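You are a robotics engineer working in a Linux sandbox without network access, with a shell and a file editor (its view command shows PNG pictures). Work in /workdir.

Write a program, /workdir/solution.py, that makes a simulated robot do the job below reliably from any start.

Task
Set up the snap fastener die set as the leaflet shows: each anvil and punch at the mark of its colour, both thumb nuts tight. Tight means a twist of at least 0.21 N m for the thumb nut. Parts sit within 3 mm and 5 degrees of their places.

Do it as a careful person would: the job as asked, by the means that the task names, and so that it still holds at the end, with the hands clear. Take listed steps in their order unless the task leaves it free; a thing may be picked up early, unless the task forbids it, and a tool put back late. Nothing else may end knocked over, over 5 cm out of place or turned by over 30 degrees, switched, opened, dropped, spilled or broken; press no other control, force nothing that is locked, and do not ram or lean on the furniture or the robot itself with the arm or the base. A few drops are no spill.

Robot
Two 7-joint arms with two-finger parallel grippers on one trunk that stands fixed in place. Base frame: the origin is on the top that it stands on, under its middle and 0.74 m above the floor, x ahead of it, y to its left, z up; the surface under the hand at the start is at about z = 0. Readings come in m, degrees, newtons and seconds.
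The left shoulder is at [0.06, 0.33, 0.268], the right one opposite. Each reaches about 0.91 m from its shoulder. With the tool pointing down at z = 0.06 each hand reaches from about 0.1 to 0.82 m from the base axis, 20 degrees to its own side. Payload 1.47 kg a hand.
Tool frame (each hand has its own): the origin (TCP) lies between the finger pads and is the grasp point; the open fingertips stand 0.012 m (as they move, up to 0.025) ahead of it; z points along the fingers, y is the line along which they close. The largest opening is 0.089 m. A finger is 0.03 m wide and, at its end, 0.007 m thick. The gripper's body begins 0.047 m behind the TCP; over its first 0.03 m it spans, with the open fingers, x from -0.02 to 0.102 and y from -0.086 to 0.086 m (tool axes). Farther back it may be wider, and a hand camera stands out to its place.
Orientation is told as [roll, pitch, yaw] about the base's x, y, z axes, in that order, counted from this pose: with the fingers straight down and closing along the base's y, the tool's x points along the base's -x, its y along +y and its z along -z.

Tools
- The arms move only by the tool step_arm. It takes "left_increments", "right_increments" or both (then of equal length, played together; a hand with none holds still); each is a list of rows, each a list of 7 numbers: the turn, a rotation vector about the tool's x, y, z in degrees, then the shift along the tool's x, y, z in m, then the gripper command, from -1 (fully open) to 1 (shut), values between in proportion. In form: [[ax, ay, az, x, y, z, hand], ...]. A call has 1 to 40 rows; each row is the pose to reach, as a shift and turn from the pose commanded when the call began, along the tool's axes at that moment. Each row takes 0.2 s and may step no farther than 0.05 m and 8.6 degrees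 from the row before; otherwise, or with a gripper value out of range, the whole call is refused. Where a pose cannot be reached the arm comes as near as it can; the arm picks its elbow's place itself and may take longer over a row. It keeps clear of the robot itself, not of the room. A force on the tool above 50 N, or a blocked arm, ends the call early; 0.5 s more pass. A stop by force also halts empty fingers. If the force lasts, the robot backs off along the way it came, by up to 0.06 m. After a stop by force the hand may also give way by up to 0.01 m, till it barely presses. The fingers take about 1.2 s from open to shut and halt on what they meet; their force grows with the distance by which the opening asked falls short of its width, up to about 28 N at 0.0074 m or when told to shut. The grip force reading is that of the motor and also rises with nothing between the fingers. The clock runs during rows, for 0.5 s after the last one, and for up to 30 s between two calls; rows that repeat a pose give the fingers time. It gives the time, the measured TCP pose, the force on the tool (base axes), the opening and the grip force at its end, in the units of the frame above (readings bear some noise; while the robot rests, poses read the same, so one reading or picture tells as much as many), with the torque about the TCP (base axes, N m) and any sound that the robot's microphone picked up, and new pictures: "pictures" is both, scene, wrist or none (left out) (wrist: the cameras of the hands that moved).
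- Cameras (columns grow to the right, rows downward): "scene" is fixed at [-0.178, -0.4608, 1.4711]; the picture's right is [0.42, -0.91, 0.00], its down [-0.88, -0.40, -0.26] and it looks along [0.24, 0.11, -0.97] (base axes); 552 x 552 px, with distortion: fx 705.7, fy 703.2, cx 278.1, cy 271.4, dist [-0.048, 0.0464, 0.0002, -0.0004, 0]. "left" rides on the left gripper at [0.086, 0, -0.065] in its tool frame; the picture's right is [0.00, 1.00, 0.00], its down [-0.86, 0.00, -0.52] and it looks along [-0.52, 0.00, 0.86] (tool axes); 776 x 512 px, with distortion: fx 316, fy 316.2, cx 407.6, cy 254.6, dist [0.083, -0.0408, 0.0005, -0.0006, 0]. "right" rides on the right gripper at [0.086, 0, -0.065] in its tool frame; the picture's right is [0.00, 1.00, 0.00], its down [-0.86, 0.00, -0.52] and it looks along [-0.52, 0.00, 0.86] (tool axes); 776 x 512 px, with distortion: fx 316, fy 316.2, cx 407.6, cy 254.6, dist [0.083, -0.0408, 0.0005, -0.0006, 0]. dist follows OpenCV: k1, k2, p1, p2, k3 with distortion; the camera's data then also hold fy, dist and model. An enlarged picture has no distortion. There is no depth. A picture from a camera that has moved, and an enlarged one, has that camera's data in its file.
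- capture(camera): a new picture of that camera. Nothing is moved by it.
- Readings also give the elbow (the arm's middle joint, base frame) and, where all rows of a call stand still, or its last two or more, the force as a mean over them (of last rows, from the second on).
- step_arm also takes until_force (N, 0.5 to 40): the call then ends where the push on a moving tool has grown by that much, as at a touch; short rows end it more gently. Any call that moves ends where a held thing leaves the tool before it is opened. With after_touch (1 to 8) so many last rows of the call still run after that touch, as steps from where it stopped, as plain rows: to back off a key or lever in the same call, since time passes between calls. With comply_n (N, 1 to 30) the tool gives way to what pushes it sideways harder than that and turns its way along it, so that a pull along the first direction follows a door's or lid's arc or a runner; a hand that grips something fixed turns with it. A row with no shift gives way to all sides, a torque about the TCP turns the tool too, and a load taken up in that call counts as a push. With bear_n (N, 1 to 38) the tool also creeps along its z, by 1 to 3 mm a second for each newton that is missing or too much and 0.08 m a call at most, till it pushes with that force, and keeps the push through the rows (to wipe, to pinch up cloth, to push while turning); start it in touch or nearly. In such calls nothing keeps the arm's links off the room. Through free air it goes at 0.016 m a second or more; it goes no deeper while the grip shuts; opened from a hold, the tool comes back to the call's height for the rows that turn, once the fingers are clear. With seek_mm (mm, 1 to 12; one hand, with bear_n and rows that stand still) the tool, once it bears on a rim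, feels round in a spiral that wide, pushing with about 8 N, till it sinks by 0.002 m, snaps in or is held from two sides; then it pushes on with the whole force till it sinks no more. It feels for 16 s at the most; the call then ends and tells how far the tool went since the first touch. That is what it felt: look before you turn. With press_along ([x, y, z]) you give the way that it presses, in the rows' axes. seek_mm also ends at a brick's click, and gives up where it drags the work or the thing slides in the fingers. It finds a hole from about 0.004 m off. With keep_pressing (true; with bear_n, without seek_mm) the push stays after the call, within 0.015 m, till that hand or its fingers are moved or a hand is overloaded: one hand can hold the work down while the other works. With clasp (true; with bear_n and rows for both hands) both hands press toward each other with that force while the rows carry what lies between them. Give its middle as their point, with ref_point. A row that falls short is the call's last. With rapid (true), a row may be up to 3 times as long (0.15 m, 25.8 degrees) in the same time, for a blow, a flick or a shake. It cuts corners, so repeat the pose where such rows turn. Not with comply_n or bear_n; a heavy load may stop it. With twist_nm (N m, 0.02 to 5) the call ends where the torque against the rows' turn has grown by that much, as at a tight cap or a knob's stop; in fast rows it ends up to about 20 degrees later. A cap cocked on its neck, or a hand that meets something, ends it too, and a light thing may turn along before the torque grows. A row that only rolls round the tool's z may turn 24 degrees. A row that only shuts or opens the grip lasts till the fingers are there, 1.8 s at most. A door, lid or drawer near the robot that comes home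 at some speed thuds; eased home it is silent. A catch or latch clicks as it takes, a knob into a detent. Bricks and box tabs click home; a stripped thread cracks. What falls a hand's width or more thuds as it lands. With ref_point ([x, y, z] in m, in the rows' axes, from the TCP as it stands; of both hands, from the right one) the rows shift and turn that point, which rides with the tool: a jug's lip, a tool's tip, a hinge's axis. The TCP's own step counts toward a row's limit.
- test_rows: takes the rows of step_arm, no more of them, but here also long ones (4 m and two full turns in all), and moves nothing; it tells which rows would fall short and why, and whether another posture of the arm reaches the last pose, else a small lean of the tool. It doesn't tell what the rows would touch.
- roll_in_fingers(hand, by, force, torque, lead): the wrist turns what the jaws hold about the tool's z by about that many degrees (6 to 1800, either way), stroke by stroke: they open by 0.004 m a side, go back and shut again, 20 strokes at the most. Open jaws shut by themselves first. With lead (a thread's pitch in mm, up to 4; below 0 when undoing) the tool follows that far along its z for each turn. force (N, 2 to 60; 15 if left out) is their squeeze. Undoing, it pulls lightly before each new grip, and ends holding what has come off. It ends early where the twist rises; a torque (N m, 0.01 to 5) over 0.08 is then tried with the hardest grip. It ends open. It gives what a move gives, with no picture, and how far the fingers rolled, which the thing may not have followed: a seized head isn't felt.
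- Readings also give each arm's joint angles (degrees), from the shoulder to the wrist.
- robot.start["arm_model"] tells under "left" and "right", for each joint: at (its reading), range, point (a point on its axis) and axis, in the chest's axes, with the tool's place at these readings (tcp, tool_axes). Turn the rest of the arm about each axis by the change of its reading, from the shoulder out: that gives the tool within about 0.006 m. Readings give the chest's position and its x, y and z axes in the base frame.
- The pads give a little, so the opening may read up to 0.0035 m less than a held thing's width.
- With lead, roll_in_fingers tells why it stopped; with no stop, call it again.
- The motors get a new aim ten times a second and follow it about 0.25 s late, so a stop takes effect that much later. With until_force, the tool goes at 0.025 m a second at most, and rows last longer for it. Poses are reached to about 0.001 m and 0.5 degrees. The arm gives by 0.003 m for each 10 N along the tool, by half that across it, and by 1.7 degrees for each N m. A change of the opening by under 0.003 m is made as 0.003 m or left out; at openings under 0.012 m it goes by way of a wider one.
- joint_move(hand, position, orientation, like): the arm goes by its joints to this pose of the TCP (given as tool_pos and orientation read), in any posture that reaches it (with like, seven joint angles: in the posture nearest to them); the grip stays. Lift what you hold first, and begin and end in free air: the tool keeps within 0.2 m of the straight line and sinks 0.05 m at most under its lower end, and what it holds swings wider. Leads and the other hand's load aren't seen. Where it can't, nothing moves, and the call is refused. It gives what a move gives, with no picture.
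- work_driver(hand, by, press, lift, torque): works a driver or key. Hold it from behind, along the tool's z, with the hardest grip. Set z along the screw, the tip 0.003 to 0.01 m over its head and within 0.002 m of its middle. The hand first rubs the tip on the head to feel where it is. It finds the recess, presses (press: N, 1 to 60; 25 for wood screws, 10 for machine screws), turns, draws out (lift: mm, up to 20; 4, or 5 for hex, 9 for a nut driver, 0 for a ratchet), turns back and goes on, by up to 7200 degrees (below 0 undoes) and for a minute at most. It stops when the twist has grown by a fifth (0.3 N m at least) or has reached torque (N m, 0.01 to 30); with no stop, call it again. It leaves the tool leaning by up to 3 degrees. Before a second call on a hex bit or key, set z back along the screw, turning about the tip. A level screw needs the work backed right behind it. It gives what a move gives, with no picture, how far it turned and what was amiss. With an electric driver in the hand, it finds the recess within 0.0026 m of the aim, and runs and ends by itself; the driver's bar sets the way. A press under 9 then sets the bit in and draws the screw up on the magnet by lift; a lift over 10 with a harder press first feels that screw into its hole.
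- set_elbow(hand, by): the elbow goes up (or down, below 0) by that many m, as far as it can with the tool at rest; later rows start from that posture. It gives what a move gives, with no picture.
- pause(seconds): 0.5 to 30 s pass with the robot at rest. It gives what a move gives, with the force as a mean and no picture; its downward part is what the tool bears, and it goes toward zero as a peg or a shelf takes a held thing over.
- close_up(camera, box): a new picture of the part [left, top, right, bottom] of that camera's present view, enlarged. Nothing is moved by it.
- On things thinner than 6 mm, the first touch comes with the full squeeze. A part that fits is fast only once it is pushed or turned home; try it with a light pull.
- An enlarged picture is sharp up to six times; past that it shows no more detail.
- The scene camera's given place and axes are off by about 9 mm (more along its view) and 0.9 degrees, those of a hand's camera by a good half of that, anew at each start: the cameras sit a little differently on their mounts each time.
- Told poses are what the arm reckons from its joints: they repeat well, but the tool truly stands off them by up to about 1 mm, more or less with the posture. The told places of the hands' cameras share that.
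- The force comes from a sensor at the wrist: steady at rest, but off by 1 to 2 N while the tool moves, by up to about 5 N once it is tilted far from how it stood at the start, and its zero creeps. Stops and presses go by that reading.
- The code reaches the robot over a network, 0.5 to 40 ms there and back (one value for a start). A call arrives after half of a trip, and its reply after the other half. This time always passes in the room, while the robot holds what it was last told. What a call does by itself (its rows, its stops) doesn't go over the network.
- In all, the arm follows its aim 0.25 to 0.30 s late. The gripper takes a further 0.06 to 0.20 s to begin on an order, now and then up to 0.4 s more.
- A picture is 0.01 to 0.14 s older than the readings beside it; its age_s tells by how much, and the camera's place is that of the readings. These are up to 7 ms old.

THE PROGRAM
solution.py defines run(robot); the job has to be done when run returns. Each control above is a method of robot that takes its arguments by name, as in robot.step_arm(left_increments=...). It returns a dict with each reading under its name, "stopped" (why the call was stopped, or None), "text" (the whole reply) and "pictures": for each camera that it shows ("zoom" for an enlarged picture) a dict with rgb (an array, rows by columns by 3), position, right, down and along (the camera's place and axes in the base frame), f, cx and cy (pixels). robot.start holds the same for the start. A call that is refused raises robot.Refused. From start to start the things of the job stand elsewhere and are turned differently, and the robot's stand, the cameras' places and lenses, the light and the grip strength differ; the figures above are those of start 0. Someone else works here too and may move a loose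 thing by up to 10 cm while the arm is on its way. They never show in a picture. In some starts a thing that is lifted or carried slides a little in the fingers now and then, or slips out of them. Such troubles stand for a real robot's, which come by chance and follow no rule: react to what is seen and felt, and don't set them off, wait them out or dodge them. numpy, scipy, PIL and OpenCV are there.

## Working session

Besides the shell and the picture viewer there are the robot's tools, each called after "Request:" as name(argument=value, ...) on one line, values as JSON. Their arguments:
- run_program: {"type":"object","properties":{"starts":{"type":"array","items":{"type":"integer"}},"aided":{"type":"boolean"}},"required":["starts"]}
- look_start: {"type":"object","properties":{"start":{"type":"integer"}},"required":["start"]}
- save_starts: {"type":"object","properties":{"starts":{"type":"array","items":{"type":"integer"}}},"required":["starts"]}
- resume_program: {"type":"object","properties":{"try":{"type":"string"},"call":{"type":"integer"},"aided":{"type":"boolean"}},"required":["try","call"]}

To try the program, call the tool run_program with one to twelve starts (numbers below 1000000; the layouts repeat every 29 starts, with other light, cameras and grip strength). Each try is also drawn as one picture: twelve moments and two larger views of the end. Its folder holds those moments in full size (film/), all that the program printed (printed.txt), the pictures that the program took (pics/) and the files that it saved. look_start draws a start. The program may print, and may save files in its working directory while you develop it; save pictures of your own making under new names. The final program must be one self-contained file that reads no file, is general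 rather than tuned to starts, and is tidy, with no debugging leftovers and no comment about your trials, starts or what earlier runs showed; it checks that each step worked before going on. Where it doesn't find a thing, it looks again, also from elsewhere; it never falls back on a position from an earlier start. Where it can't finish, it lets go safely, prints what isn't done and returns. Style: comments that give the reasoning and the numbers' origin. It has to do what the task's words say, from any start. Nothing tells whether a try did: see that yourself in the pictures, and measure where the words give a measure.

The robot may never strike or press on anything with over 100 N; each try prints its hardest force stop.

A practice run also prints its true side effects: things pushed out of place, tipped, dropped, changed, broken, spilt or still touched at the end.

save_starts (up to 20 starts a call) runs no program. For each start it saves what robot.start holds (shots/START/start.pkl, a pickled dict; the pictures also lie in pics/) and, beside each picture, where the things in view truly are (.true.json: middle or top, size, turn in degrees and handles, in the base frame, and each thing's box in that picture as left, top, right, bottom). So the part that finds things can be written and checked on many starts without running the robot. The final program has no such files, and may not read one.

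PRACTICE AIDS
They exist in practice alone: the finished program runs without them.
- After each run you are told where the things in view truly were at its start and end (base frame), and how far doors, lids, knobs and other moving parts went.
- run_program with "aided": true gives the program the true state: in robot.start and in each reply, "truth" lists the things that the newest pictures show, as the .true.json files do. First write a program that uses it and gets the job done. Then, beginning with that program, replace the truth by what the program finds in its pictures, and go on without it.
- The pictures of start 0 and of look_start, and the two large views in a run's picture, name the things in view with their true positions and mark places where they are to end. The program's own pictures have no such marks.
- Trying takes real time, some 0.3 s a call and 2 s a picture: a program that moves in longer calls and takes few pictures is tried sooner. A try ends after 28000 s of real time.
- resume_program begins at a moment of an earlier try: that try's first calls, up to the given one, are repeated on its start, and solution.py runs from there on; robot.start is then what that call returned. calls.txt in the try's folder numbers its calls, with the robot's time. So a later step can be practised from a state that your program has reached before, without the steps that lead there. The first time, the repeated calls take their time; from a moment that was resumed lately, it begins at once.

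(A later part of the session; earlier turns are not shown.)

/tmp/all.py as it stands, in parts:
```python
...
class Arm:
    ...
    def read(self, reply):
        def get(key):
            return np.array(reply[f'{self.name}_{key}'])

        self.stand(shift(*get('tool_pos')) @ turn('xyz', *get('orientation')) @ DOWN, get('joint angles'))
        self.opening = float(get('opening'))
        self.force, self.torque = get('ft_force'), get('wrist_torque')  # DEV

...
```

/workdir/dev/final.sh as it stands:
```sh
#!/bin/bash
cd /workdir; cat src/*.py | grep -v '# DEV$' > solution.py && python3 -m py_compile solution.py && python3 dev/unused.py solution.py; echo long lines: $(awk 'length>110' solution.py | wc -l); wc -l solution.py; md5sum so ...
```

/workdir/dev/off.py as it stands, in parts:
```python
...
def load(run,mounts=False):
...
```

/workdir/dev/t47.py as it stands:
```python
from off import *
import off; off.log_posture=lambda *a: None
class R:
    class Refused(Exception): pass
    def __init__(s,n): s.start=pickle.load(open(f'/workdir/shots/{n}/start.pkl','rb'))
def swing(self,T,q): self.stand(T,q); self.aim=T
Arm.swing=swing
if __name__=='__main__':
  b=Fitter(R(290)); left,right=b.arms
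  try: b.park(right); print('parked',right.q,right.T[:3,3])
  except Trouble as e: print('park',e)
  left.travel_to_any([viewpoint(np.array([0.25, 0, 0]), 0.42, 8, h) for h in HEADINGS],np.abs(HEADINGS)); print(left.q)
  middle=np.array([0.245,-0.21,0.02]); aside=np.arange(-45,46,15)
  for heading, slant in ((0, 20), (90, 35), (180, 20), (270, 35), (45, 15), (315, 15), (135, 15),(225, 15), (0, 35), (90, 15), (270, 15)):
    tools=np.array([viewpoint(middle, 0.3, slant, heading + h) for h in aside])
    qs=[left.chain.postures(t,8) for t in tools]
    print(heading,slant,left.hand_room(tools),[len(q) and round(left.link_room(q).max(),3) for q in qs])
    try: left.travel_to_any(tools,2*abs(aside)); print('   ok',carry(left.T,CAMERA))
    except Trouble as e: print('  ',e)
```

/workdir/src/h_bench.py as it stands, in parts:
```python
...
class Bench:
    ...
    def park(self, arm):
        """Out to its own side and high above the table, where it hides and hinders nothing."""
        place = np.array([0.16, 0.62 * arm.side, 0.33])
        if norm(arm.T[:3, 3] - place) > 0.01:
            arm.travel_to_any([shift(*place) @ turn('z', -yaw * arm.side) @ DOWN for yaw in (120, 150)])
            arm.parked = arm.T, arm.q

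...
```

```bash
cd /workdir && cat dev/t48.py; cat src/c_kin.py
```

```text
from t47 import *
import collections
print(collections.Counter((tuple(np.round(R(n).start['left_tool_pos'],1)),tuple(np.round(R(n).start['right_tool_pos'],1))) for n in range(20)).keys().__repr__().replace('np.float64',''))
VP=((0, 20), (90, 35), (180, 20), (270, 35), (45, 15), (315, 15), (135, 15),(225, 15), (0, 35), (90, 15), (270, 15))
aside=np.arange(-45,46,15)
for place,yaws in (((0.16,0.62,0.33),(120,150)),((0.1,0.73,0.33),(120,150)),((0.1,0.73,0.33),(60,90,120)),((0.07,0.73,0.33),(0,30)),((0.07,0.78,0.33),(90,120,150))):
    b=Fitter(R(290))
    for arm in b.arms[::-1]:
        arm.travel_to_any([shift(place[0],place[1]*arm.side,place[2]) @ turn('z', -yaw * arm.side) @ DOWN for yaw in yaws])
        balls=arm.chain.forward(arm.q)[1][0]
        print(place,arm.name,arm.q,'elbow',balls[arm.chain.link==4][0])
    for arm in b.arms:
        out=[]
        for x in (0.245,0.295):
            for y in (-0.26,-0.21,-0.16,-0.06,0.04,0.14,0.19,0.24):
                n=0
                for heading,slant in VP:
                    tools=np.array([viewpoint(np.array([x,y,0.02]), 0.3, slant, heading + h) for h in aside])
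                    qs=[arm.chain.postures(t,8) for t in tools]
                    n+=max(len(q) and arm.link_room(q).max() for q in qs)>0.008
                out.append(int(n))
        print('   ',arm.name,out)


# ---------------------------------------------------------------------------------------------
# The arm's kinematics, from the joint axes that the robot tells.
# ---------------------------------------------------------------------------------------------

def spin(axis, radians):
    """Rotation matrices about one axis, for an array of angles."""
    K, radians = np.cross(np.eye(3), axis), np.asarray(radians)[..., None, None]
    return np.eye(3) + np.sin(radians) * K + (1 - np.cos(radians)) * (K @ K)


def times(R, v):
    return (R @ v[..., None])[..., 0]


def spin_between(axis, a, b):
    """The angle about the axis that takes a to b."""
    return np.arctan2(np.cross(a, b) @ axis, np.sum(a * b, -1) - (a @ axis) * (b @ axis))


def spin_until(axis, a, b, product, branch):
    """The angle about the axis at which a has this dot product with b; NaN if none has."""
    fixed = (a @ axis) * (b @ axis)
    size = np.hypot(np.cross(a, b) @ axis, np.sum(a * b, -1) - fixed)
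    with np.errstate(invalid='ignore', divide='ignore'):
        return spin_between(axis, a, b) + branch * np.arccos((product - fixed) / size)


class Chain:
    """Seven joints; the first three meet in the shoulder, the fifth and sixth in the wrist."""

    def __init__(self, model, chest):
        self.at, self.range = np.array(model['at']), np.array(model['range'])
        self.range[5, 0] = 5        # the wrist is singular when straight, so it stays bent one way
        self.points = carry(chest, model['point'])
        self.axes = unit(np.array(model['axis']) @ chest[:3, :3].T)
        self.tool = chest @ pose(model['tcp'], np.transpose(model['tool_axes']))
        shoulder, _, upper, elbow, wrist, _, flange = self.points
        self.shoulder = shoulder
        bend = elbow + self.axes[4] * ((wrist - elbow) @ self.axes[4])
        bend = wrist + elbow - bend
        # Balls along the links, as (link, middle, radius); the radii are read off pictures.
        runs = [(0, shoulder * (1, 1, 0.15), shoulder, 5, 0.052),
                (1, shoulder - 0.04 * self.axes[1], shoulder + 0.04 * self.axes[1], 3, 0.06),
                (3, shoulder, upper, 6, 0.055),
                (3, elbow - 0.04 * self.axes[3], elbow + 0.04 * self.axes[3], 3, 0.055),
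                (4, elbow, bend, 2, 0.055), (4, bend, wrist, 7, 0.05),
                (6, wrist - 0.025 * self.axes[5], wrist + 0.025 * self.axes[5], 2, 0.05),
                (6, wrist, flange + 0.097 * unit(flange - self.tool[:3, 3]), 3, 0.048),
                (7, flange, flange + 0.05 * unit(flange - self.tool[:3, 3]), 2, 0.043)]
        balls = [(link, middle, radius) for link, a, b, count, radius in runs
                 for middle in np.linspace(a, b, count)]
        self.link, self.middles, self.radii = (np.array(column) for column in zip(*balls))

    def forward(self, q):
        """The tool's poses and the middles of the links' balls, for a stack of postures."""
        q = np.radians(np.atleast_2d(q) - self.at)
        frames = [np.tile(np.eye(4), (len(q), 1, 1))]
        for point, axis, radians in zip(self.points, self.axes, q.T):
            step = frames[0].copy()
            step[:, :3, :3] = spin(axis, radians)
            step[:, :3, 3] = point - step[:, :3, :3] @ point
            frames.append(frames[-1] @ step)
        links = np.stack(frames, 1)[:, self.link]
        return frames[7] @ self.tool, times(links[..., :3, :3], self.middles) + links[..., :3, 3]

    def postures(self, T, margin=5):
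        """All postures that reach a tool pose, this many degrees inside the joints' ranges.

        The last joint is stepped through its range. That fixes the wrist, whose distance from
        the shoulder gives the elbow; the others follow in closed form, with two branches each
        for the fifth and the second joint."""
        a, (shoulder, elbow, wrist, flange) = self.axes, self.points[[0, 3, 4, 6]]
        last, *branches = np.meshgrid(np.arange(*self.range[6], 3.0), *[(-1, 1)] * 3)
        t7, (b2, b4, b5) = np.radians(last.ravel() - self.at[6]), [b.ravel() for b in branches]
        moved = T @ inv(self.tool)
        R6 = moved[:3, :3] @ spin(a[6], -t7)
        v = carry(moved, flange + spin(a[6], -t7) @ (wrist - flange)) - shoulder
        fore, upper = wrist - elbow, elbow - shoulder
        t4 = spin_until(a[3], fore, upper, (np.sum(v * v, -1) - fore @ fore - upper @ upper) / 2, b4)
        R4 = spin(a[3], t4)
        u, sixth = upper + R4 @ fore, R6 @ a[5]
        t5 = spin_until(a[4], a[5], times(R4.swapaxes(1, 2), u), np.sum(sixth * v, -1), b5)
        R5 = R4 @ spin(a[4], t5)

        def frame(first, second):
            third = unit(np.cross(first, second))
            return np.stack([unit(first), np.cross(third, unit(first)), third], -1)

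        R3 = frame(v, sixth) @ frame(u, R5 @ a[5]).swapaxes(1, 2)
        t6 = spin_between(a[5], a[6], (R3 @ R5).swapaxes(1, 2) @ R6 @ a[6])
        t2 = spin_until(a[1], a[2], a[0], R3 @ a[2] @ a[0], b2)
        t1 = spin_between(a[0], spin(a[1], t2) @ a[2], R3 @ a[2])
        t3 = spin_between(a[2], a[1], (spin(a[0], t1) @ spin(a[1], t2)).swapaxes(1, 2) @ R3 @ a[1])
        q = self.at + np.degrees(np.stack([t1, t2, t3, t4, t5, t6, t7], -1))
        middle = self.range.mean(1)
        q = (q - middle + 180) % 360 - 180 + middle
        return q[self.slack(q) > margin]

    def slack(self, q):
        """How many degrees the nearest joint limit is away."""
        return np.minimum(q - self.range[:, 0], self.range[:, 1] - q).min(-1)

    def strain(self, tools):
        """A rough cost of reaching tool poses, infinite out of reach. The wrist lies 0.247 m
        behind the TCP and 0.076 m off its axis. With the elbow folded up it is 0.16 m from the
        shoulder, and with the arm straight 0.635 m."""
        shoulder = times(tools[..., :3, :3].swapaxes(-1, -2), self.shoulder - tools[..., :3, 3])
        x, y, z = np.moveaxis(shoulder, -1, 0)
        span = np.hypot(np.hypot(x, y) - 0.076, z + 0.247)
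        spare = np.minimum(span - 0.16, 0.635 - span)
        return np.where(spare > 0, 2000 * np.maximum(0.04 - spare, 0), np.inf)

    def follow(self, q, T):
        """The posture that a straight move from q to T ends in, or None if it leaves a range.
        Like the arm itself, it moves the joints as little as it can."""
        q = np.array(q, float)
        for _ in range(40):
            tools = self.forward(q + np.r_[[np.zeros(7)], 0.05 * np.eye(7)])[0]
            miss = difference(tools[0], T) * (0.3, 0.3, 0.3, 1, 1, 1)
            if norm(miss) < 0.3 * MM:
                return q
            D = inv(tools[0]) @ tools[1:]
            J = np.c_[0.3 * D[:, [2, 0, 1], [1, 2, 0]], D[:, :3, 3]].T / 0.05
            step = J.T @ np.linalg.solve(J @ J.T + 1e-8 * np.eye(6), miss)
            q += step * min(1, 6 / np.abs(step).max())
            if self.slack(q) < 1.5:
                break
        return None
```

```bash
cd /workdir && python3 - <<'E'
p='src/h_bench.py'
s=open(p).read()
a='''        """Out to its own side and high above the table, where it hides and hinders nothing."""
        place = np.array([0.16, 0.62 * arm.side, 0.33])'''
b='''        """Out to its own side and high above the table, where it hides and hinders nothing. With
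        the hand 0.4 m from the shoulder the upper arm stands upright; nearer, the elbow would
        lean in over the table."""
        place = np.array([0.1, 0.73 * arm.side, 0.33])'''
assert a in s
open(p,'w').write(s.replace(a,b))
E
dev/final.sh; cat src/j_work.py
```

```text
unused def run
unused def __str__
undefined set()
long lines: 0
2173 solution.py
4424ac3c1c13d83f22e88907f130da19  solution.py


# ---------------------------------------------------------------------------------------------
# Handling: take up, pass on, set aside, seat.
# ---------------------------------------------------------------------------------------------

TOUCH, LIGHT_TOUCH = 6, 4       # N; a moving tool's force reading is off by up to 2 N
LIFT = 0.07                     # clears a punch of its rack, and the guard of its holder
TWIST = 0.32                    # N m; half as much again as "tight", for the sensor's sake
# Offsets across and along the shoe at which a bar is tried. The steps are less than the guard's
# play in its slots, which is 1.5 mm across and 2.5 mm along.
OFFSETS = np.array([(0, 0), (0, 1.8), (0, -1.8), (0.8, 0), (-0.8, 0), (0, 3.6), (0, -3.6), (0, 0)]) * MM


def held_grip(arm):
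    return Grip(0, inv(arm.grasp), arm.width, lean(inv(arm.grasp)))


class Handler(Bench):
    def courses(self, arm, ways):
        """Of these ways, those that the arm can follow to their end, cheapest first, as (whole
        cost, way, posture to begin in). A way is (cost, tool poses one after another, anything)."""
        by_start = {way[1][0].tobytes(): way for way in ways[::-1]}
        for cost, T, q in arm.options([way[1][0] for way in ways], [way[0] for way in ways])[:40]:
            way, postures = by_start[T.tobytes()], [q]
            for stop in way[1][1:]:
                if postures[-1] is not None:
                    postures.append(arm.chain.follow(postures[-1], stop))
            if (postures[-1] is not None and arm.chain.slack(np.array(postures)).min() > 5
                    and arm.link_room(postures).min() > 5 * MM):
                yield cost, way, q

    def reach(self, arm, ways):
        """Go to the start of the best way. Returns that way, or None if there is none."""
        for _, way, q in itertools.islice(self.courses(arm, ways), 0, 18, 3):
            with contextlib.suppress(NoWay):
                arm.travel(way[1][0], q)
                return way
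        return None

    def approach(self, part, offers, variety):
        """Bring the better placed hand before a grip. offers(arm) gives lists of (cost, grip,
        gap, anything). With variety, chance has a say, so that what has failed is not simply
        tried again. Returns the arm and the offer."""
        known, plans = self.obstacles(part), []
        for arm in self.arms:
            for batch in itertools.islice(offers(arm), 15):
                ways = []
                for offer in batch:
                    cost, grip, gap, _ = offer
                    tool = part.T @ grip.tool
                    hidden = np.any([body.hides(part.points, carry(back(tool), CAMERA)) for body in known], 0)
                    if hand_gap(back(tool)[None], grip.width + 2 * gap, known)[0] > 5 * MM:
                        ways.append((cost + 80 * hidden.mean() + self.chance.uniform(0, variety),
                                     [back(tool), tool, shift(z=LIFT) @ tool], offer))
                with arm.other.supposed(*arm.other.parked):
                    course = next(self.courses(arm, ways), None)
                if course:
                    cost, (_, _, (_, grip, _, _)), _ = course
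                    plans.append((cost + self.chance.uniform(0, variety), arm, grip.width, ways))
                    break
        for _, arm, width, ways in sorted(plans, key=lambda plan: plan[0]):
            self.use(arm).set_opening(width + 2 * GAPS[0])
            if way := self.reach(arm, ways):
                log('pick', part, arm.name, way[2][3], 'cost', round(way[0]), 'slant', way[2][1].slant, 'width', round(way[2][1].width / MM), 'gap', way[2][2], 'lean', round(float(lean(way[1][1]))), [(round(p[0]), p[1].name) for p in plans])  # DEV
                return arm, way[2]
        raise NoGrip('there is no way to grip it')

    def grasp(self, arm, part, grip, gap, sigma=(1, 1, 1.5, 2, 2, 0.6)):
        """From a little way back: look at the part once more, go in, and shut the fingers."""
        arm.set_opening(grip.width + 2 * gap)
        before, known = part.T, self.obstacles(part)
        score = refit(part, [arm.picture(part.points)], known, sigma)
        moved = part.middle - carry(before, part.kind.middle)
        log('  hover', part, 'score', round(float(score), 2), true_off(part, part.T), 'moved', moved / MM, 'turned', np.degrees(difference(before, part.T)[:3]))  # DEV
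        if score < 0.45 or norm(moved) > 5 * MM:
            part.T = before
            raise Trouble('it is not where it was')
        tool = shift(*moved) @ before @ grip.tool if part.kind.is_round else part.T @ grip.tool
        tips = carry(tool, hand_shape(round(grip.width / MM)).skin)[:, 2].min()
        tool = shift(z=max(TIP_ROOM - tips, 0)) @ tool
        arm.slide(back(tool, 0.045))
        arm.slide(tool, until_force=TOUCH)
        if norm(arm.T[:3, 3] - tool[:3, 3]) > 2.5 * MM:
            raise Trouble('the fingers did not get all the way to it')
        arm.set_opening(0)
        arm.width = grip.width
        if not arm.holds():
            raise Trouble('the fingers missed it')
        arm.held, arm.grasp, arm.rest = part, inv(grip.tool), part.T

    def pick(self, part, seat, variety):
        """Take a part up from where it lies, for this seat or, with none, to set it aside.
        Returns the arm and what is to follow."""
        try:
            arm, (_, grip, gap, route) = self.approach(
                part, lambda arm: pickings(arm, part, seat, self.obstacles(part)), variety)
        except NoGrip:
            if variety:                     # a second look at it has not helped either
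                self.shove(part, variety)
            raise
        self.grasp(arm, part, grip, gap)
        self.carry_on(arm, shift(z=LIFT) @ arm.aim, step=0.015)
        return arm, route

    def shove(self, part, variety):
        """Push a part out of a narrow place, gently enough to stop at anything fixed. Loose parts
        that wedge it in may be swept along; they are looked for anew afterwards."""
        wedges = [other for other in self.obstacles(part) if other in self.parts and other.seat is None
                  and other.points[:, 2].max() < 0.045 and other.distance(part.points).min() < 0.012]
        groups = [[part]]
        if wedges and min(body.distance(part.points).min() for body in self.obstacles(part, *wedges)) < 0.03:
            groups.append([part, *wedges])
        # The arms' bases are 104 mm thick, and the robot keeps a hand some 40 mm away from them.
        bases = [Body(Shape([rod(190, (0, 330))]), shift(*arm.chain.shoulder[:2])) for arm in self.arms]
        ways = [(cost + self.chance.uniform(0, variety / 3), [back(start), start, end, back(end)], group)
                for group in groups for cost, start, end in shoves(group, self.obstacles(*group) + bases)]
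        ways = sorted(ways, key=lambda way: way[0])[:40]
        for arm in self.arms_for(part.middle) if ways else []:
            self.use(arm).set_opening(0)
            if way := self.reach(arm, ways):
                _, (_, start, end, _), group = way
                log('shove', [str(p) for p in group], arm.name, 'cost', round(way[0]), start[:3, 3], end[:3, 3], lean(start))  # DEV
                if not arm.slide(start, until_force=TOUCH):
                    arm.slide(end, until_force=TOUCH)
                    part.T = shift(*(arm.T - start)[:2, 3]) @ part.T
                    self.parts = [other for other in self.parts if other not in group[1:]]
                arm.slide(back(arm.aim), step=0.02)
                return

    def carry_on(self, arm, T, **options):
        """A straight move with a part in the fingers."""
        arm.slide(T, **options)
        if not arm.holds():
            raise Trouble('it has slipped out')

    def sight_held(self, arm, looker=None, more=np.zeros((0, 3))):
        """See how the part sits in the fingers. Between the pads it can only have slid along
        them, mostly downward, and turned about the line of closing; the other hand's camera,
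        though, is off by up to 2 mm in any direction. Returns the picture."""
        part = arm.held
        view = (looker or arm).picture(np.r_[part.points, more])
        known, start = self.obstacles(), part.T
        pinch = arm.T @ shift(z=0.015) @ turn('y', np.degrees(np.arctan2(-arm.T[2, 0], -arm.T[2, 2])))

        def attempt(x, z, degrees, sigma):
            """One camera hardly tells a slide along its line of sight, so the farther a pose
            lies from the expected one, the better it has to fit."""
            part.T = pinch @ shift(x * MM, 0, z * MM) @ turn('y', degrees) @ inv(pinch) @ start
            score = refit(part, [view], known, (1, 2, 1, 2, 2, 2) if looker else sigma, pinch)
            slide = difference(pinch, part.T @ inv(start) @ pinch)
            return score - 25 * abs(slide[3]) - 12 * abs(slide[5]) - 0.3 * abs(slide[1]), score, part.T

        rating, score, T = first = attempt(0, 0, 0, (0.3, 1, 0.3, 0.3, 0.4, 0.6))
        if rating < 0.68:
            far = max((attempt(*guess, (0.3, 3, 0.3, 1, 0.4, 2.5)) for guess in itertools.product(
                (-4, 0, 4), (-4, 0, 4, 8, 12), range(-24, 25, 8))), key=lambda fit: fit[0])
            _, score, T = far if far[0] > rating + 0.08 else first
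            log('  far', round(float(far[1]), 2), six(inv(pinch) @ far[2] @ inv(start) @ pinch))  # DEV
        log('  held', part, 'score', round(float(first[1]), 2), round(float(score), 2), true_off(part, T), 'change', six(inv(pinch) @ T @ inv(start) @ pinch))  # DEV
        part.T = T if score > 0.4 else start
        if score <= 0.4:
            raise NoGrip('it is not to be made out in the fingers')
        arm.grasp = inv(arm.T) @ T
        return view

    def let_go(self, arm, gap=GAPS[1]):
        arm.set_opening(max(arm.width + 2 * gap, 0.013))
        arm.held = None
        arm.slide(back(arm.aim, 0.02), step=0.01)
        arm.slide(back(arm.aim, 0.035))

    def set_aside(self, arm):
        """Lay the part down as it was taken up, where there is room all round it and where,
        if it may be, both hands can get at it. The guard would fall over, and goes into its holder."""
        part, known = self.use(arm).held, self.obstacles()
        tool = shift(*-carry(arm.rest, part.kind.middle)) @ arm.rest @ inv(arm.grasp)
        tool = shift(z=-carry(tool, arm.skin())[:, 2].min()) @ tool
        places = np.array([shift(x, self.shoe.T[1, 3] + y) for x in np.arange(0.12, 0.44, 0.03)
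                           for y in np.arange(-0.48, 0.49, 0.03)])
        tools = np.concatenate([places @ turn('z', yaw) @ tool for yaw in range(0, 360, 45)])
        own = carry(tools @ arm.grasp, part.shape.skin[::len(part.shape.skin) // 40])
        hand = carry(tools, arm.hand().skin[::37])
        room = np.min([np.minimum(body.distance(own).min(1), body.distance(hand).min(1) + 0.02)
                       for body in known], 0)
        costs = (np.where(room > 0.03, 6000 * np.maximum(0.07 - room, 0), np.inf) + arm.chain.strain(tools)
                 + np.minimum(arm.other.chain.strain(tools), 100)
                 + 200 * norm(tools[:, :3, 3] - arm.T[:3, 3], axis=1))
        ways = [(costs[i], [shift(z=LIFT) @ tools[i], tools[i]], None) for i in np.argsort(costs)[:80:2]
                if costs[i] < np.inf]
        if part.kind is GUARD and self.holder:
            tools = shift(z=HOLDER_FLOOR) @ self.holder.T @ GUARD.twins @ inv(arm.grasp)
            ways += [(-500, [shift(z=LIFT) @ tool, tool], None) for tool in tools[lean(tools) < 45]]
        if not (way := self.reach(arm, ways)):
            raise Trouble('there is no free place for it')
        self.carry_on(arm, shift(z=0.025) @ way[1][1])
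        self.carry_on(arm, shift(z=-2 * MM) @ way[1][1], until_force=LIGHT_TOUCH)
        self.let_go(arm, GAPS[0])

    def meetings(self, giver, grip):
        """Poses for the giving hand, best first, in which the other can come to this grip: each
        hand from its own side, and rather from above than from below."""
        found, attitudes = [], itertools.product(range(30, 91, 15), range(-60, 61, 30), range(0, 360, 30))
        for tilt, heading, roll in attitudes:
            tool = turn('zxz', roll, -giver.side * tilt, heading) @ DOWN
            other = tool @ giver.grasp @ grip.tool
            if lean(other) < 97 and other[1, 2] * giver.side > 0.3:
                steepest = max(lean(other), tilt)
                # A level hand needs more height, for its camera and its wrist.
                heights = (0.13, 0.19) if steepest < 70 else (0.19, 0.26)
                found += [(1.5 * steepest + 0.7 * abs(heading) + 300 * z + 200 * abs(y - 0.3 * giver.T[1, 3]),
                           shift(x, y, z) @ tool)
                          for x, y, z in itertools.product((0.24, 0.34), (-0.12, 0, 0.12), heights)]
        return sorted(found, key=lambda meeting: meeting[0])

    def hand_over(self, giver):
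        """Pass the part to the other hand, which takes it from above its top."""
        taker, part, known = giver.other, giver.held, self.obstacles()
        self.sight_held(giver)
        holder = Body(giver.hand(), inv(giver.grasp))
        takers = sorted((grip._replace(cost=grip.cost + 150 * holder.hides(
            part.shape.skin, carry(back(grip.tool), CAMERA)).mean())
            for grip in takeovers(part.kind, held_grip(giver))), key=lambda grip: grip.cost)[:8]
        if not takers:
            raise NoGrip('the other hand cannot get at it')
        taker.set_opening(takers[0].width + 2 * GAPS[0])
        for batch in batches(self.meetings(giver, takers[0])[:360], 24):
            costs, tools = (np.array(column) for column in zip(*batch))
            clear = giver.hand_room(tools) > 0.03
            for _, T, q in giver.options(tools[clear], costs[clear])[:60:10]:
                with giver.supposed(T, q):
                    ways = [(grip.cost, [back(part.T @ grip.tool), part.T @ grip.tool], grip)
                            for grip in takers
                            if hand_gap(back(part.T @ grip.tool)[None], taker.opening, known)[0] > 0.03]
                    feasible = ways and next(self.courses(taker, ways), None)
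                if not feasible or giver.chain.follow(q, back(T)) is None:
                    continue
                with contextlib.suppress(NoWay):
                    giver.travel(T, q)
                    if way := self.reach(taker, ways):
                        self.sight_held(giver, taker)
                        log('handover', part, 'at', T[:3, 3], 'leans', lean(T), lean(way[1][1]), 'cost', way[0])  # DEV
                        self.grasp(taker, part, way[2], GAPS[0], np.full(6, 1.5))
                        self.let_go(giver)
                        taker.rest = np.eye(4)
                        return self.use(taker)
        raise NoGrip('there is no place where the hands can pass it')

    def lower(self, arm, number, twin, drop):
        """From above the seat: line the part up with it by sight, then lower it by feel till it
        is this far from home. Returns whether it got there."""
        part, kind = arm.held, arm.held.kind

        def goal(height):
            return shift(z=height) @ self.shoe.T @ kind.seats[number] @ twin @ inv(arm.grasp)

        def height():
            return (arm.T - goal(0))[2, 3]

        self.carry_on(arm, goal(kind.entry + 0.02))
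        self.carry_on(arm, goal(kind.entry + 6 * MM), until_force=TOUCH)
        # One picture of both the part and the shoe cancels what the arm is off in this posture.
        seat = carry(self.shoe.T, kind.seats[number][:3, 3])
        view = self.sight_held(arm, more=cuboid(seat + kind.entry * UP, (0.03, 0.03, 0.005)))
        T, share = fit_edges(self.shoe, [view], [part, *self.obstacles(self.shoe)],
                             (0, 0, 0.05, 0.7, 0.7, 0.3), pose(seat), (1.5 * MM, 0.8 * MM, 0.5 * MM))
        log('  shoe', round(float(share), 2), six(inv(self.shoe.T) @ T))  # DEV
        if share > 0.5:
            self.place_shoe(T)
        # A bar that bears with one end would turn in the fingers under the push of a seek, so it
        # is first tried lightly a little to either side.
        for offset in OFFSETS[:1] if kind.is_round else OFFSETS:
            aside = shift(*self.shoe.T[:3, :2] @ offset)
            self.carry_on(arm, aside @ goal(kind.entry + 3 * MM), rest=1)
            self.carry_on(arm, aside @ goal(drop or -MM), until_force=TOUCH if kind.is_round else LIGHT_TOUCH,
                          step=0.004)
            log('  down: height', round(height() / MM, 1), 'drop', round(drop / MM, 1), 'off', (arm.T - goal(0))[:2, 3] / MM, 'force', arm.force, arm.torque)  # DEV
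            if height() < 0.6 * kind.entry:
                break
        if height() > drop + 1.5 * MM:          # it bears on a rim
            self.carry_on(arm, arm.aim, rest=2, bear_n=12, seek_mm=4,
                          press_along=(-UP @ arm.aim[:3, :3]).tolist())
            log('  seek: height', round(height() / MM, 1), 'off', (arm.T - goal(0))[:2, 3] / MM, 'force', arm.force, arm.torque)  # DEV
        if height() < max(drop + 2 * MM, 0.4 * kind.entry):
            return True
        self.carry_on(arm, shift(z=kind.entry + 0.03 - height()) @ arm.aim, step=0.01)
        return False

    def insert(self, arm, number):
        """Put the held part onto its seat and let go of it."""
        part, kind = arm.held, arm.held.kind
        for variety in (0, 60, 120):
            seat, planned = self.shoe.T @ kind.seats[number], arm.grasp
            ways = [(cost + self.chance.uniform(0, variety),
                     [shift(z=kind.entry + 0.03) @ tool, tool, back(shift(z=drop) @ tool, 0.055)], drop)
                    for cost, tool, drop in settings(arm, kind, held_grip(arm), seat, self.obstacles())[:30]]
            if not (way := ways and self.reach(arm, ways)):
                break
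            log('insert', part, arm.name, 'cost', round(way[0]), 'drop', round(way[2] / MM, 1), 'lean', round(float(lean(way[1][1]))))  # DEV
            self.sight_held(arm)
            # If it has slid in the fingers, the hand's room at the seat has to be checked anew.
            slid = norm(carry(arm.grasp, part.shape.skin) - carry(planned, part.shape.skin), axis=1).max()
            if slid < 4 * MM and self.lower(arm, number, inv(seat) @ way[1][1] @ planned, way[2]):
                self.let_go(arm)
                return
        raise NoGrip('it cannot be seated from this grip')

    def confirm(self, arm, part, place):
        """Whether the part that this hand has just let go is seen at this place on the shoe. The
        hand sees a bar end on, which would not show that it is cocked, so that takes more views."""
        part.T = self.shoe.T @ place
        views = ([arm.picture(part.points)] if part.kind.is_round
                 else self.look_closely(part.middle, part.points))
        part.T = seat = self.shoe.T @ place
        score = refit(part, views, self.obstacles(part), (1, 1, 1, 1, 1, 1.5))
        log('  seated', part, round(float(score), 2), six(inv(seat) @ part.T), part.sits_at(seat))  # DEV
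        return score > 0.55 and part.sits_at(seat)

    def tighten(self, nut, variety):
        """Run a nut down its stud, with the tool upright on its axis, till the twist is reached."""
        grip = next(grip for grip in grips(NUT) if grip.slant == 0 and abs(grip.tool[1, 3]) < MM)
        offers = [(0, grip._replace(tool=twin @ grip.tool), GAPS[0], None) for twin in NUT.spins]
        arm, (_, grip, gap, _) = self.approach(nut, lambda arm: [offers], variety)
        self.grasp(arm, nut, grip, gap, (0, 0, 0, 1, 1, 1.5))
        # The studs are M8, of 1.25 mm pitch, so the way down is 5.6 turns. That takes several
        # calls, since one may end before its five turns without having met a stop.
        for _ in range(8):
            stopped = arm.call('roll_in_fingers', hand=arm.name, by=1800, force=15, torque=TWIST,
                               lead=1.25)['stopped']
            arm.aim = arm.T
            log('  roll', stopped, (nut.T - self.shoe.T @ NUT.seats[nut.seat])[:3, 3] / MM)  # DEV
            if stopped:
                break
        self.let_go(arm, gap)
        home = shift(z=-THREAD) @ NUT.seats[nut.seat]
        if not self.confirm(arm, nut, home):
            nut.T = shift(z=THREAD / 2) @ self.shoe.T @ home
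            raise Trouble('it has not gone down to the plate')
        nut.T = self.shoe.T @ home
        if 'torque asked' not in (stopped or ''):
            raise Trouble('it has not come tight')

    def withdraw(self, arm):
        """Get a hand back into free air after something has gone wrong."""
        if arm.held and (not arm.holds() or arm.held.seat is not None):
            arm.held = None
        if not arm.held and arm.command > 0.99 and arm.opening > MM:
            arm.set_opening(max(arm.opening + 2 * GAPS[1], 0.013))
        for _ in range(4):
            if arm.hand_room(arm.T[None])[0] > 0.02:
                break
            arm.slide(shift(z=0.03) @ arm.aim if arm.held else back(arm.aim, 0.03), until_force=20)

    def free_hands(self):
        """Draw the hands back, an empty one first, and put down what they hold."""
        for _ in range(4):
            with contextlib.suppress(Trouble):
                for arm in sorted(self.arms, key=lambda arm: bool(arm.held and arm.holds())):
                    self.withdraw(arm)
                    if arm.held:
                        self.set_aside(arm)
                return
        raise Stuck('the hands cannot be freed')
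```

```bash
cd /workdir && cat src/k_job.py; python3 - <<'E'
import pickle,glob,numpy as np
for f in sorted(glob.glob('shots/*/start.pkl'))[:40]:
    s=pickle.load(open(f,'rb'))
    print(f, s['chest position'], s['arm_model']['left']['point'][0], s['arm_model']['right']['point'][0], s['left_tool_pos'], s['right_tool_pos'])
E
```

```text
# ---------------------------------------------------------------------------------------------
# The job, in the leaflet's order.
# ---------------------------------------------------------------------------------------------

class Fitter(Handler):
    def __init__(self, robot):
        super().__init__(robot)
        self.tight = set()          # the numbers of the nuts that have reached their twist
        self.failures = []          # the places where a part's handling has begun and gone wrong

    def colour_for(self, kind, number):
        return self.marks[number] if len(kind.colours) > 1 else kind.colours[0]

    def seated(self, kind, number):
        return next((part for part in self.parts if part.kind is kind and part.seat == number), None)

    def due(self):
        """The seats that are not done, as (kind, number)."""
        return [(kind, number) for kind in STEPS for number in range(len(kind.seats))
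                if not self.seated(kind, number) or kind is NUT and number not in self.tight]

    def note_seated(self):
        """Count each part as seated that has been seen at a seat which is due for it."""
        for (kind, number), part in itertools.product(self.due(), self.parts):
            seat = self.shoe.T @ kind.seats[number]
            if (part.kind is kind and part.seat is None and part.colour == self.colour_for(kind, number)
                    and part.sits_at(seat)):
                part.T, part.seat = seat, number

    def inspect(self):
        """Look the set over. Only what lies loose on top of it can have been knocked off."""
        exposed = [part for part in self.parts
                   if part.seat is not None and part.kind in (SPRING, PUNCH, GUARD)]
        if exposed:
            points = np.vstack([part.points for part in exposed])
            with contextlib.suppress(Trouble):
                self.forget_gone(exposed, self.look_closely(points.mean(0), points))

    def setbacks(self, part):
        return sum(norm(part.middle - place) < 0.01 for place in self.failures)

    def choose(self, kind, number):
        """The part to take for this seat. If none is known, the table is searched for one."""
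        colour = self.colour_for(kind, number)
        for scatter in (0, 0.05, 0.08, 0.1):
            if parts := [part for part in self.parts
                         if part.kind is kind and part.colour == colour and part.seat is None]:
                return min(parts, key=lambda part: (self.setbacks(part), norm((part.T - self.shoe.T)[:3, 3])))
            self.review(self.survey_places(scatter))
        raise Stuck(f'the {colour} {kind.name} is nowhere to be seen')

    def hindrances(self, part):
        """The loose parts that are set aside before this one is taken: what has fallen onto the
        shoe and, once the part has proved hard to get at, what leaves no room for a finger."""
        loose = [other for other in self.parts if other.seat is None and other is not part]
        over_shoe = Body(Shape([box(120, 260, (0, 100))]), self.shoe.T)
        beside = [other for other in loose if other.kind is not GUARD and self.setbacks(other) < 2
                  and other.distance(part.points).min() < 0.02 * min(self.setbacks(part), 2)]
        return ([other for other in loose if over_shoe.distance(other.middle) < 0]
                + sorted(beside, key=lambda other: other.distance(part.points).min()))

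    def install(self, kind, number):
        """One attempt to get a part onto this seat, or to clear the way for that."""
        part, seat = self.choose(kind, number), self.shoe.T @ kind.seats[number]
        strays = self.hindrances(part)
        part, start = (strays or [part])[0], (strays or [part])[0].middle
        try:
            arm, route = self.pick(part, None if strays else seat, 100 * self.setbacks(part))
            if route == 'aside':
                self.set_aside(arm)
            else:
                arm = self.hand_over(arm) if route == 'handover' else arm
                self.insert(arm, number)
                if self.confirm(arm, part, kind.seats[number]):
                    return
        except Trouble as trouble:
            print(f'The {part}: {trouble}.')
            log('TROUBLE', part, trouble, traceback.format_exc().split('\n')[-5].strip())  # DEV
            checkpoint(self, 'trouble')  # DEV
            self.failures.append(start)
            self.free_hands()
            self.inspect()
        # It is where it was let go, or somewhere on its way down to the seat, or it has fallen.
        above = norm((part.T - seat)[:2, 3]) < 0.02 and not strays
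        guesses = [part.T] + [shift(z=z) @ seat for z in np.arange(0, kind.entry, 8 * MM) if above]
        known = self.obstacles(part)
        self.find_again(part, [T for T in guesses if restless(Body(part.shape, T), known) < 0.3])

    def assemble(self):
        attempts = collections.Counter()
        while due := self.due():
            # Within a step the order is free, and one part may be in the way of another.
            kind, number = min((seat for seat in due if seat[0] is due[0][0]), key=attempts.__getitem__)
            attempts[kind, number] += 1
            if attempts[kind, number] > 12:
                raise Stuck(f'the {kind.name} will not go to its place')
            checkpoint(self, f'{kind.name} {number}')  # DEV
            if nut := self.seated(kind, number):
                try:
                    self.tighten(nut, 100 * (attempts[kind, number] - 1))
                    self.tight.add(number)
                except Trouble as trouble:
                    print(f'The {nut}: {trouble}.')
                    log('TROUBLE', nut, trouble)  # DEV
                    self.free_hands()
            else:
                self.install(kind, number)
                self.note_seated()
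            if not self.due():
                self.inspect()

    def stand_clear(self):
        with contextlib.suppress(Stuck):
            self.free_hands()
        for arm in self.arms:
            with contextlib.suppress(Trouble):
                if arm.held:        # with no free place to be reached, it is set down where it is
                    arm.slide(shift(z=-arm.T[2, 3]) @ arm.aim, until_force=LIGHT_TOUCH)
                    self.let_go(arm)
                self.park(arm)
shots/0/start.pkl [0.0001, -0.0001, 0.268] [0.06, 0.33, 0.0] [0.06, -0.33, 0.0] [0.3178, -0.0429, 0.3845] [0.0683, -0.7303, 0.3188]
shots/1/start.pkl [-0.0001, 0.0, 0.2681] [0.06, 0.33, 0.0] [0.06, -0.33, 0.0] [0.389, -0.0438, 0.2912] [0.4081, -0.4298, 0.3709]
shots/10/start.pkl [-0.0, 0.0, 0.2681] [0.06, 0.33, 0.0] [0.06, -0.33, 0.0] [0.3696, 0.1295, 0.3435] [0.335, -0.2041, 0.3837]
shots/11/start.pkl [-0.0001, 0.0001, 0.268] [0.06, 0.33, 0.0] [0.06, -0.33, 0.0] [0.3966, 0.5031, 0.2879] [0.39, 0.0276, 0.36]
shots/12/start.pkl [-0.0001, 0.0001, 0.268] [0.06, 0.33, 0.0] [0.06, -0.33, 0.0] [0.4335, 0.4505, 0.346] [0.3877, -0.0553, 0.3642]
shots/13/start.pkl [-0.0002, -0.0001, 0.2681] [0.06, 0.33, 0.0] [0.06, -0.33, 0.0] [0.4234, 0.5057, 0.3565] [0.4632, 0.0041, 0.3617]
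shots/14/start.pkl [0.0, -0.0001, 0.268] [0.06, 0.33, 0.0] [0.06, -0.33, 0.0] [0.4628, -0.0018, 0.3591] [0.3558, -0.2966, 0.3782]
shots/15/start.pkl [0.0, 0.0, 0.268] [0.06, 0.33, 0.0] [0.06, -0.33, 0.0] [0.4629, -0.0123, 0.3537] [0.3551, -0.3995, 0.3275]
shots/16/start.pkl [0.0, 0.0002, 0.2681] [0.06, 0.33, 0.0] [0.06, -0.33, 0.0] [0.4309, 0.171, 0.3069] [0.4101, -0.2145, 0.3139]
shots/17/start.pkl [0.0002, -0.0, 0.2679] [0.06, 0.33, 0.0] [0.06, -0.33, 0.0] [0.4183, 0.3924, 0.3234] [0.462, -0.0146, 0.3019]
shots/18/start.pkl [-0.0, -0.0001, 0.268] [0.06, 0.33, 0.0] [0.06, -0.33, 0.0] [0.4525, 0.4573, 0.3392] [0.4615, -0.0298, 0.29]
shots/19/start.pkl [-0.0001, -0.0001, 0.268] [0.06, 0.33, 0.0] [0.06, -0.33, 0.0] [0.3704, 0.1273, 0.3667] [0.3304, -0.2102, 0.3514]
shots/2/start.pkl [-0.0, -0.0001, 0.2681] [0.06, 0.33, 0.0] [0.06, -0.33, 0.0] [0.3281, 0.3266, 0.3755] [0.39, -0.0345, 0.3338]
shots/290/start.pkl [-0.0, -0.0, 0.268] [0.06, 0.33, 0.0] [0.06, -0.33, 0.0] [0.4621, -0.0144, 0.3579] [0.0681, -0.7304, 0.3115]
shots/3/start.pkl [-0.0001, -0.0001, 0.268] [0.06, 0.33, 0.0] [0.06, -0.33, 0.0] [0.3585, 0.1578, 0.3411] [0.3603, -0.1529, 0.3614]
shots/4/start.pkl [0.0001, -0.0001, 0.268] [0.06, 0.33, 0.0] [0.06, -0.33, 0.0] [0.482, 0.4172, 0.3054] [0.391, -0.0281, 0.336]
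shots/5/start.pkl [0.0002, 0.0001, 0.2679] [0.06, 0.33, 0.0] [0.06, -0.33, 0.0] [0.3626, 0.1482, 0.3258] [0.3714, -0.1241, 0.3188]
shots/6/start.pkl [0.0002, -0.0001, 0.268] [0.06, 0.33, 0.0] [0.06, -0.33, 0.0] [0.3916, 0.2457, 0.3413] [0.3578, -0.1593, 0.3343]
shots/7/start.pkl [-0.0, -0.0, 0.268] [0.06, 0.33, 0.0] [0.06, -0.33, 0.0] [0.4626, -0.0115, 0.2989] [0.4003, -0.5198, 0.3089]
shots/8/start.pkl [0.0002, -0.0003, 0.2681] [0.06, 0.33, 0.0] [0.06, -0.33, 0.0] [0.3841, 0.076, 0.3839] [0.3783, -0.2663, 0.334]
shots/9/start.pkl [0.0, 0.0, 0.2681] [0.06, 0.33, 0.0] [0.06, -0.33, 0.0] [0.3639, 0.1451, 0.3388] [0.3465, -0.1826, 0.3582]
```

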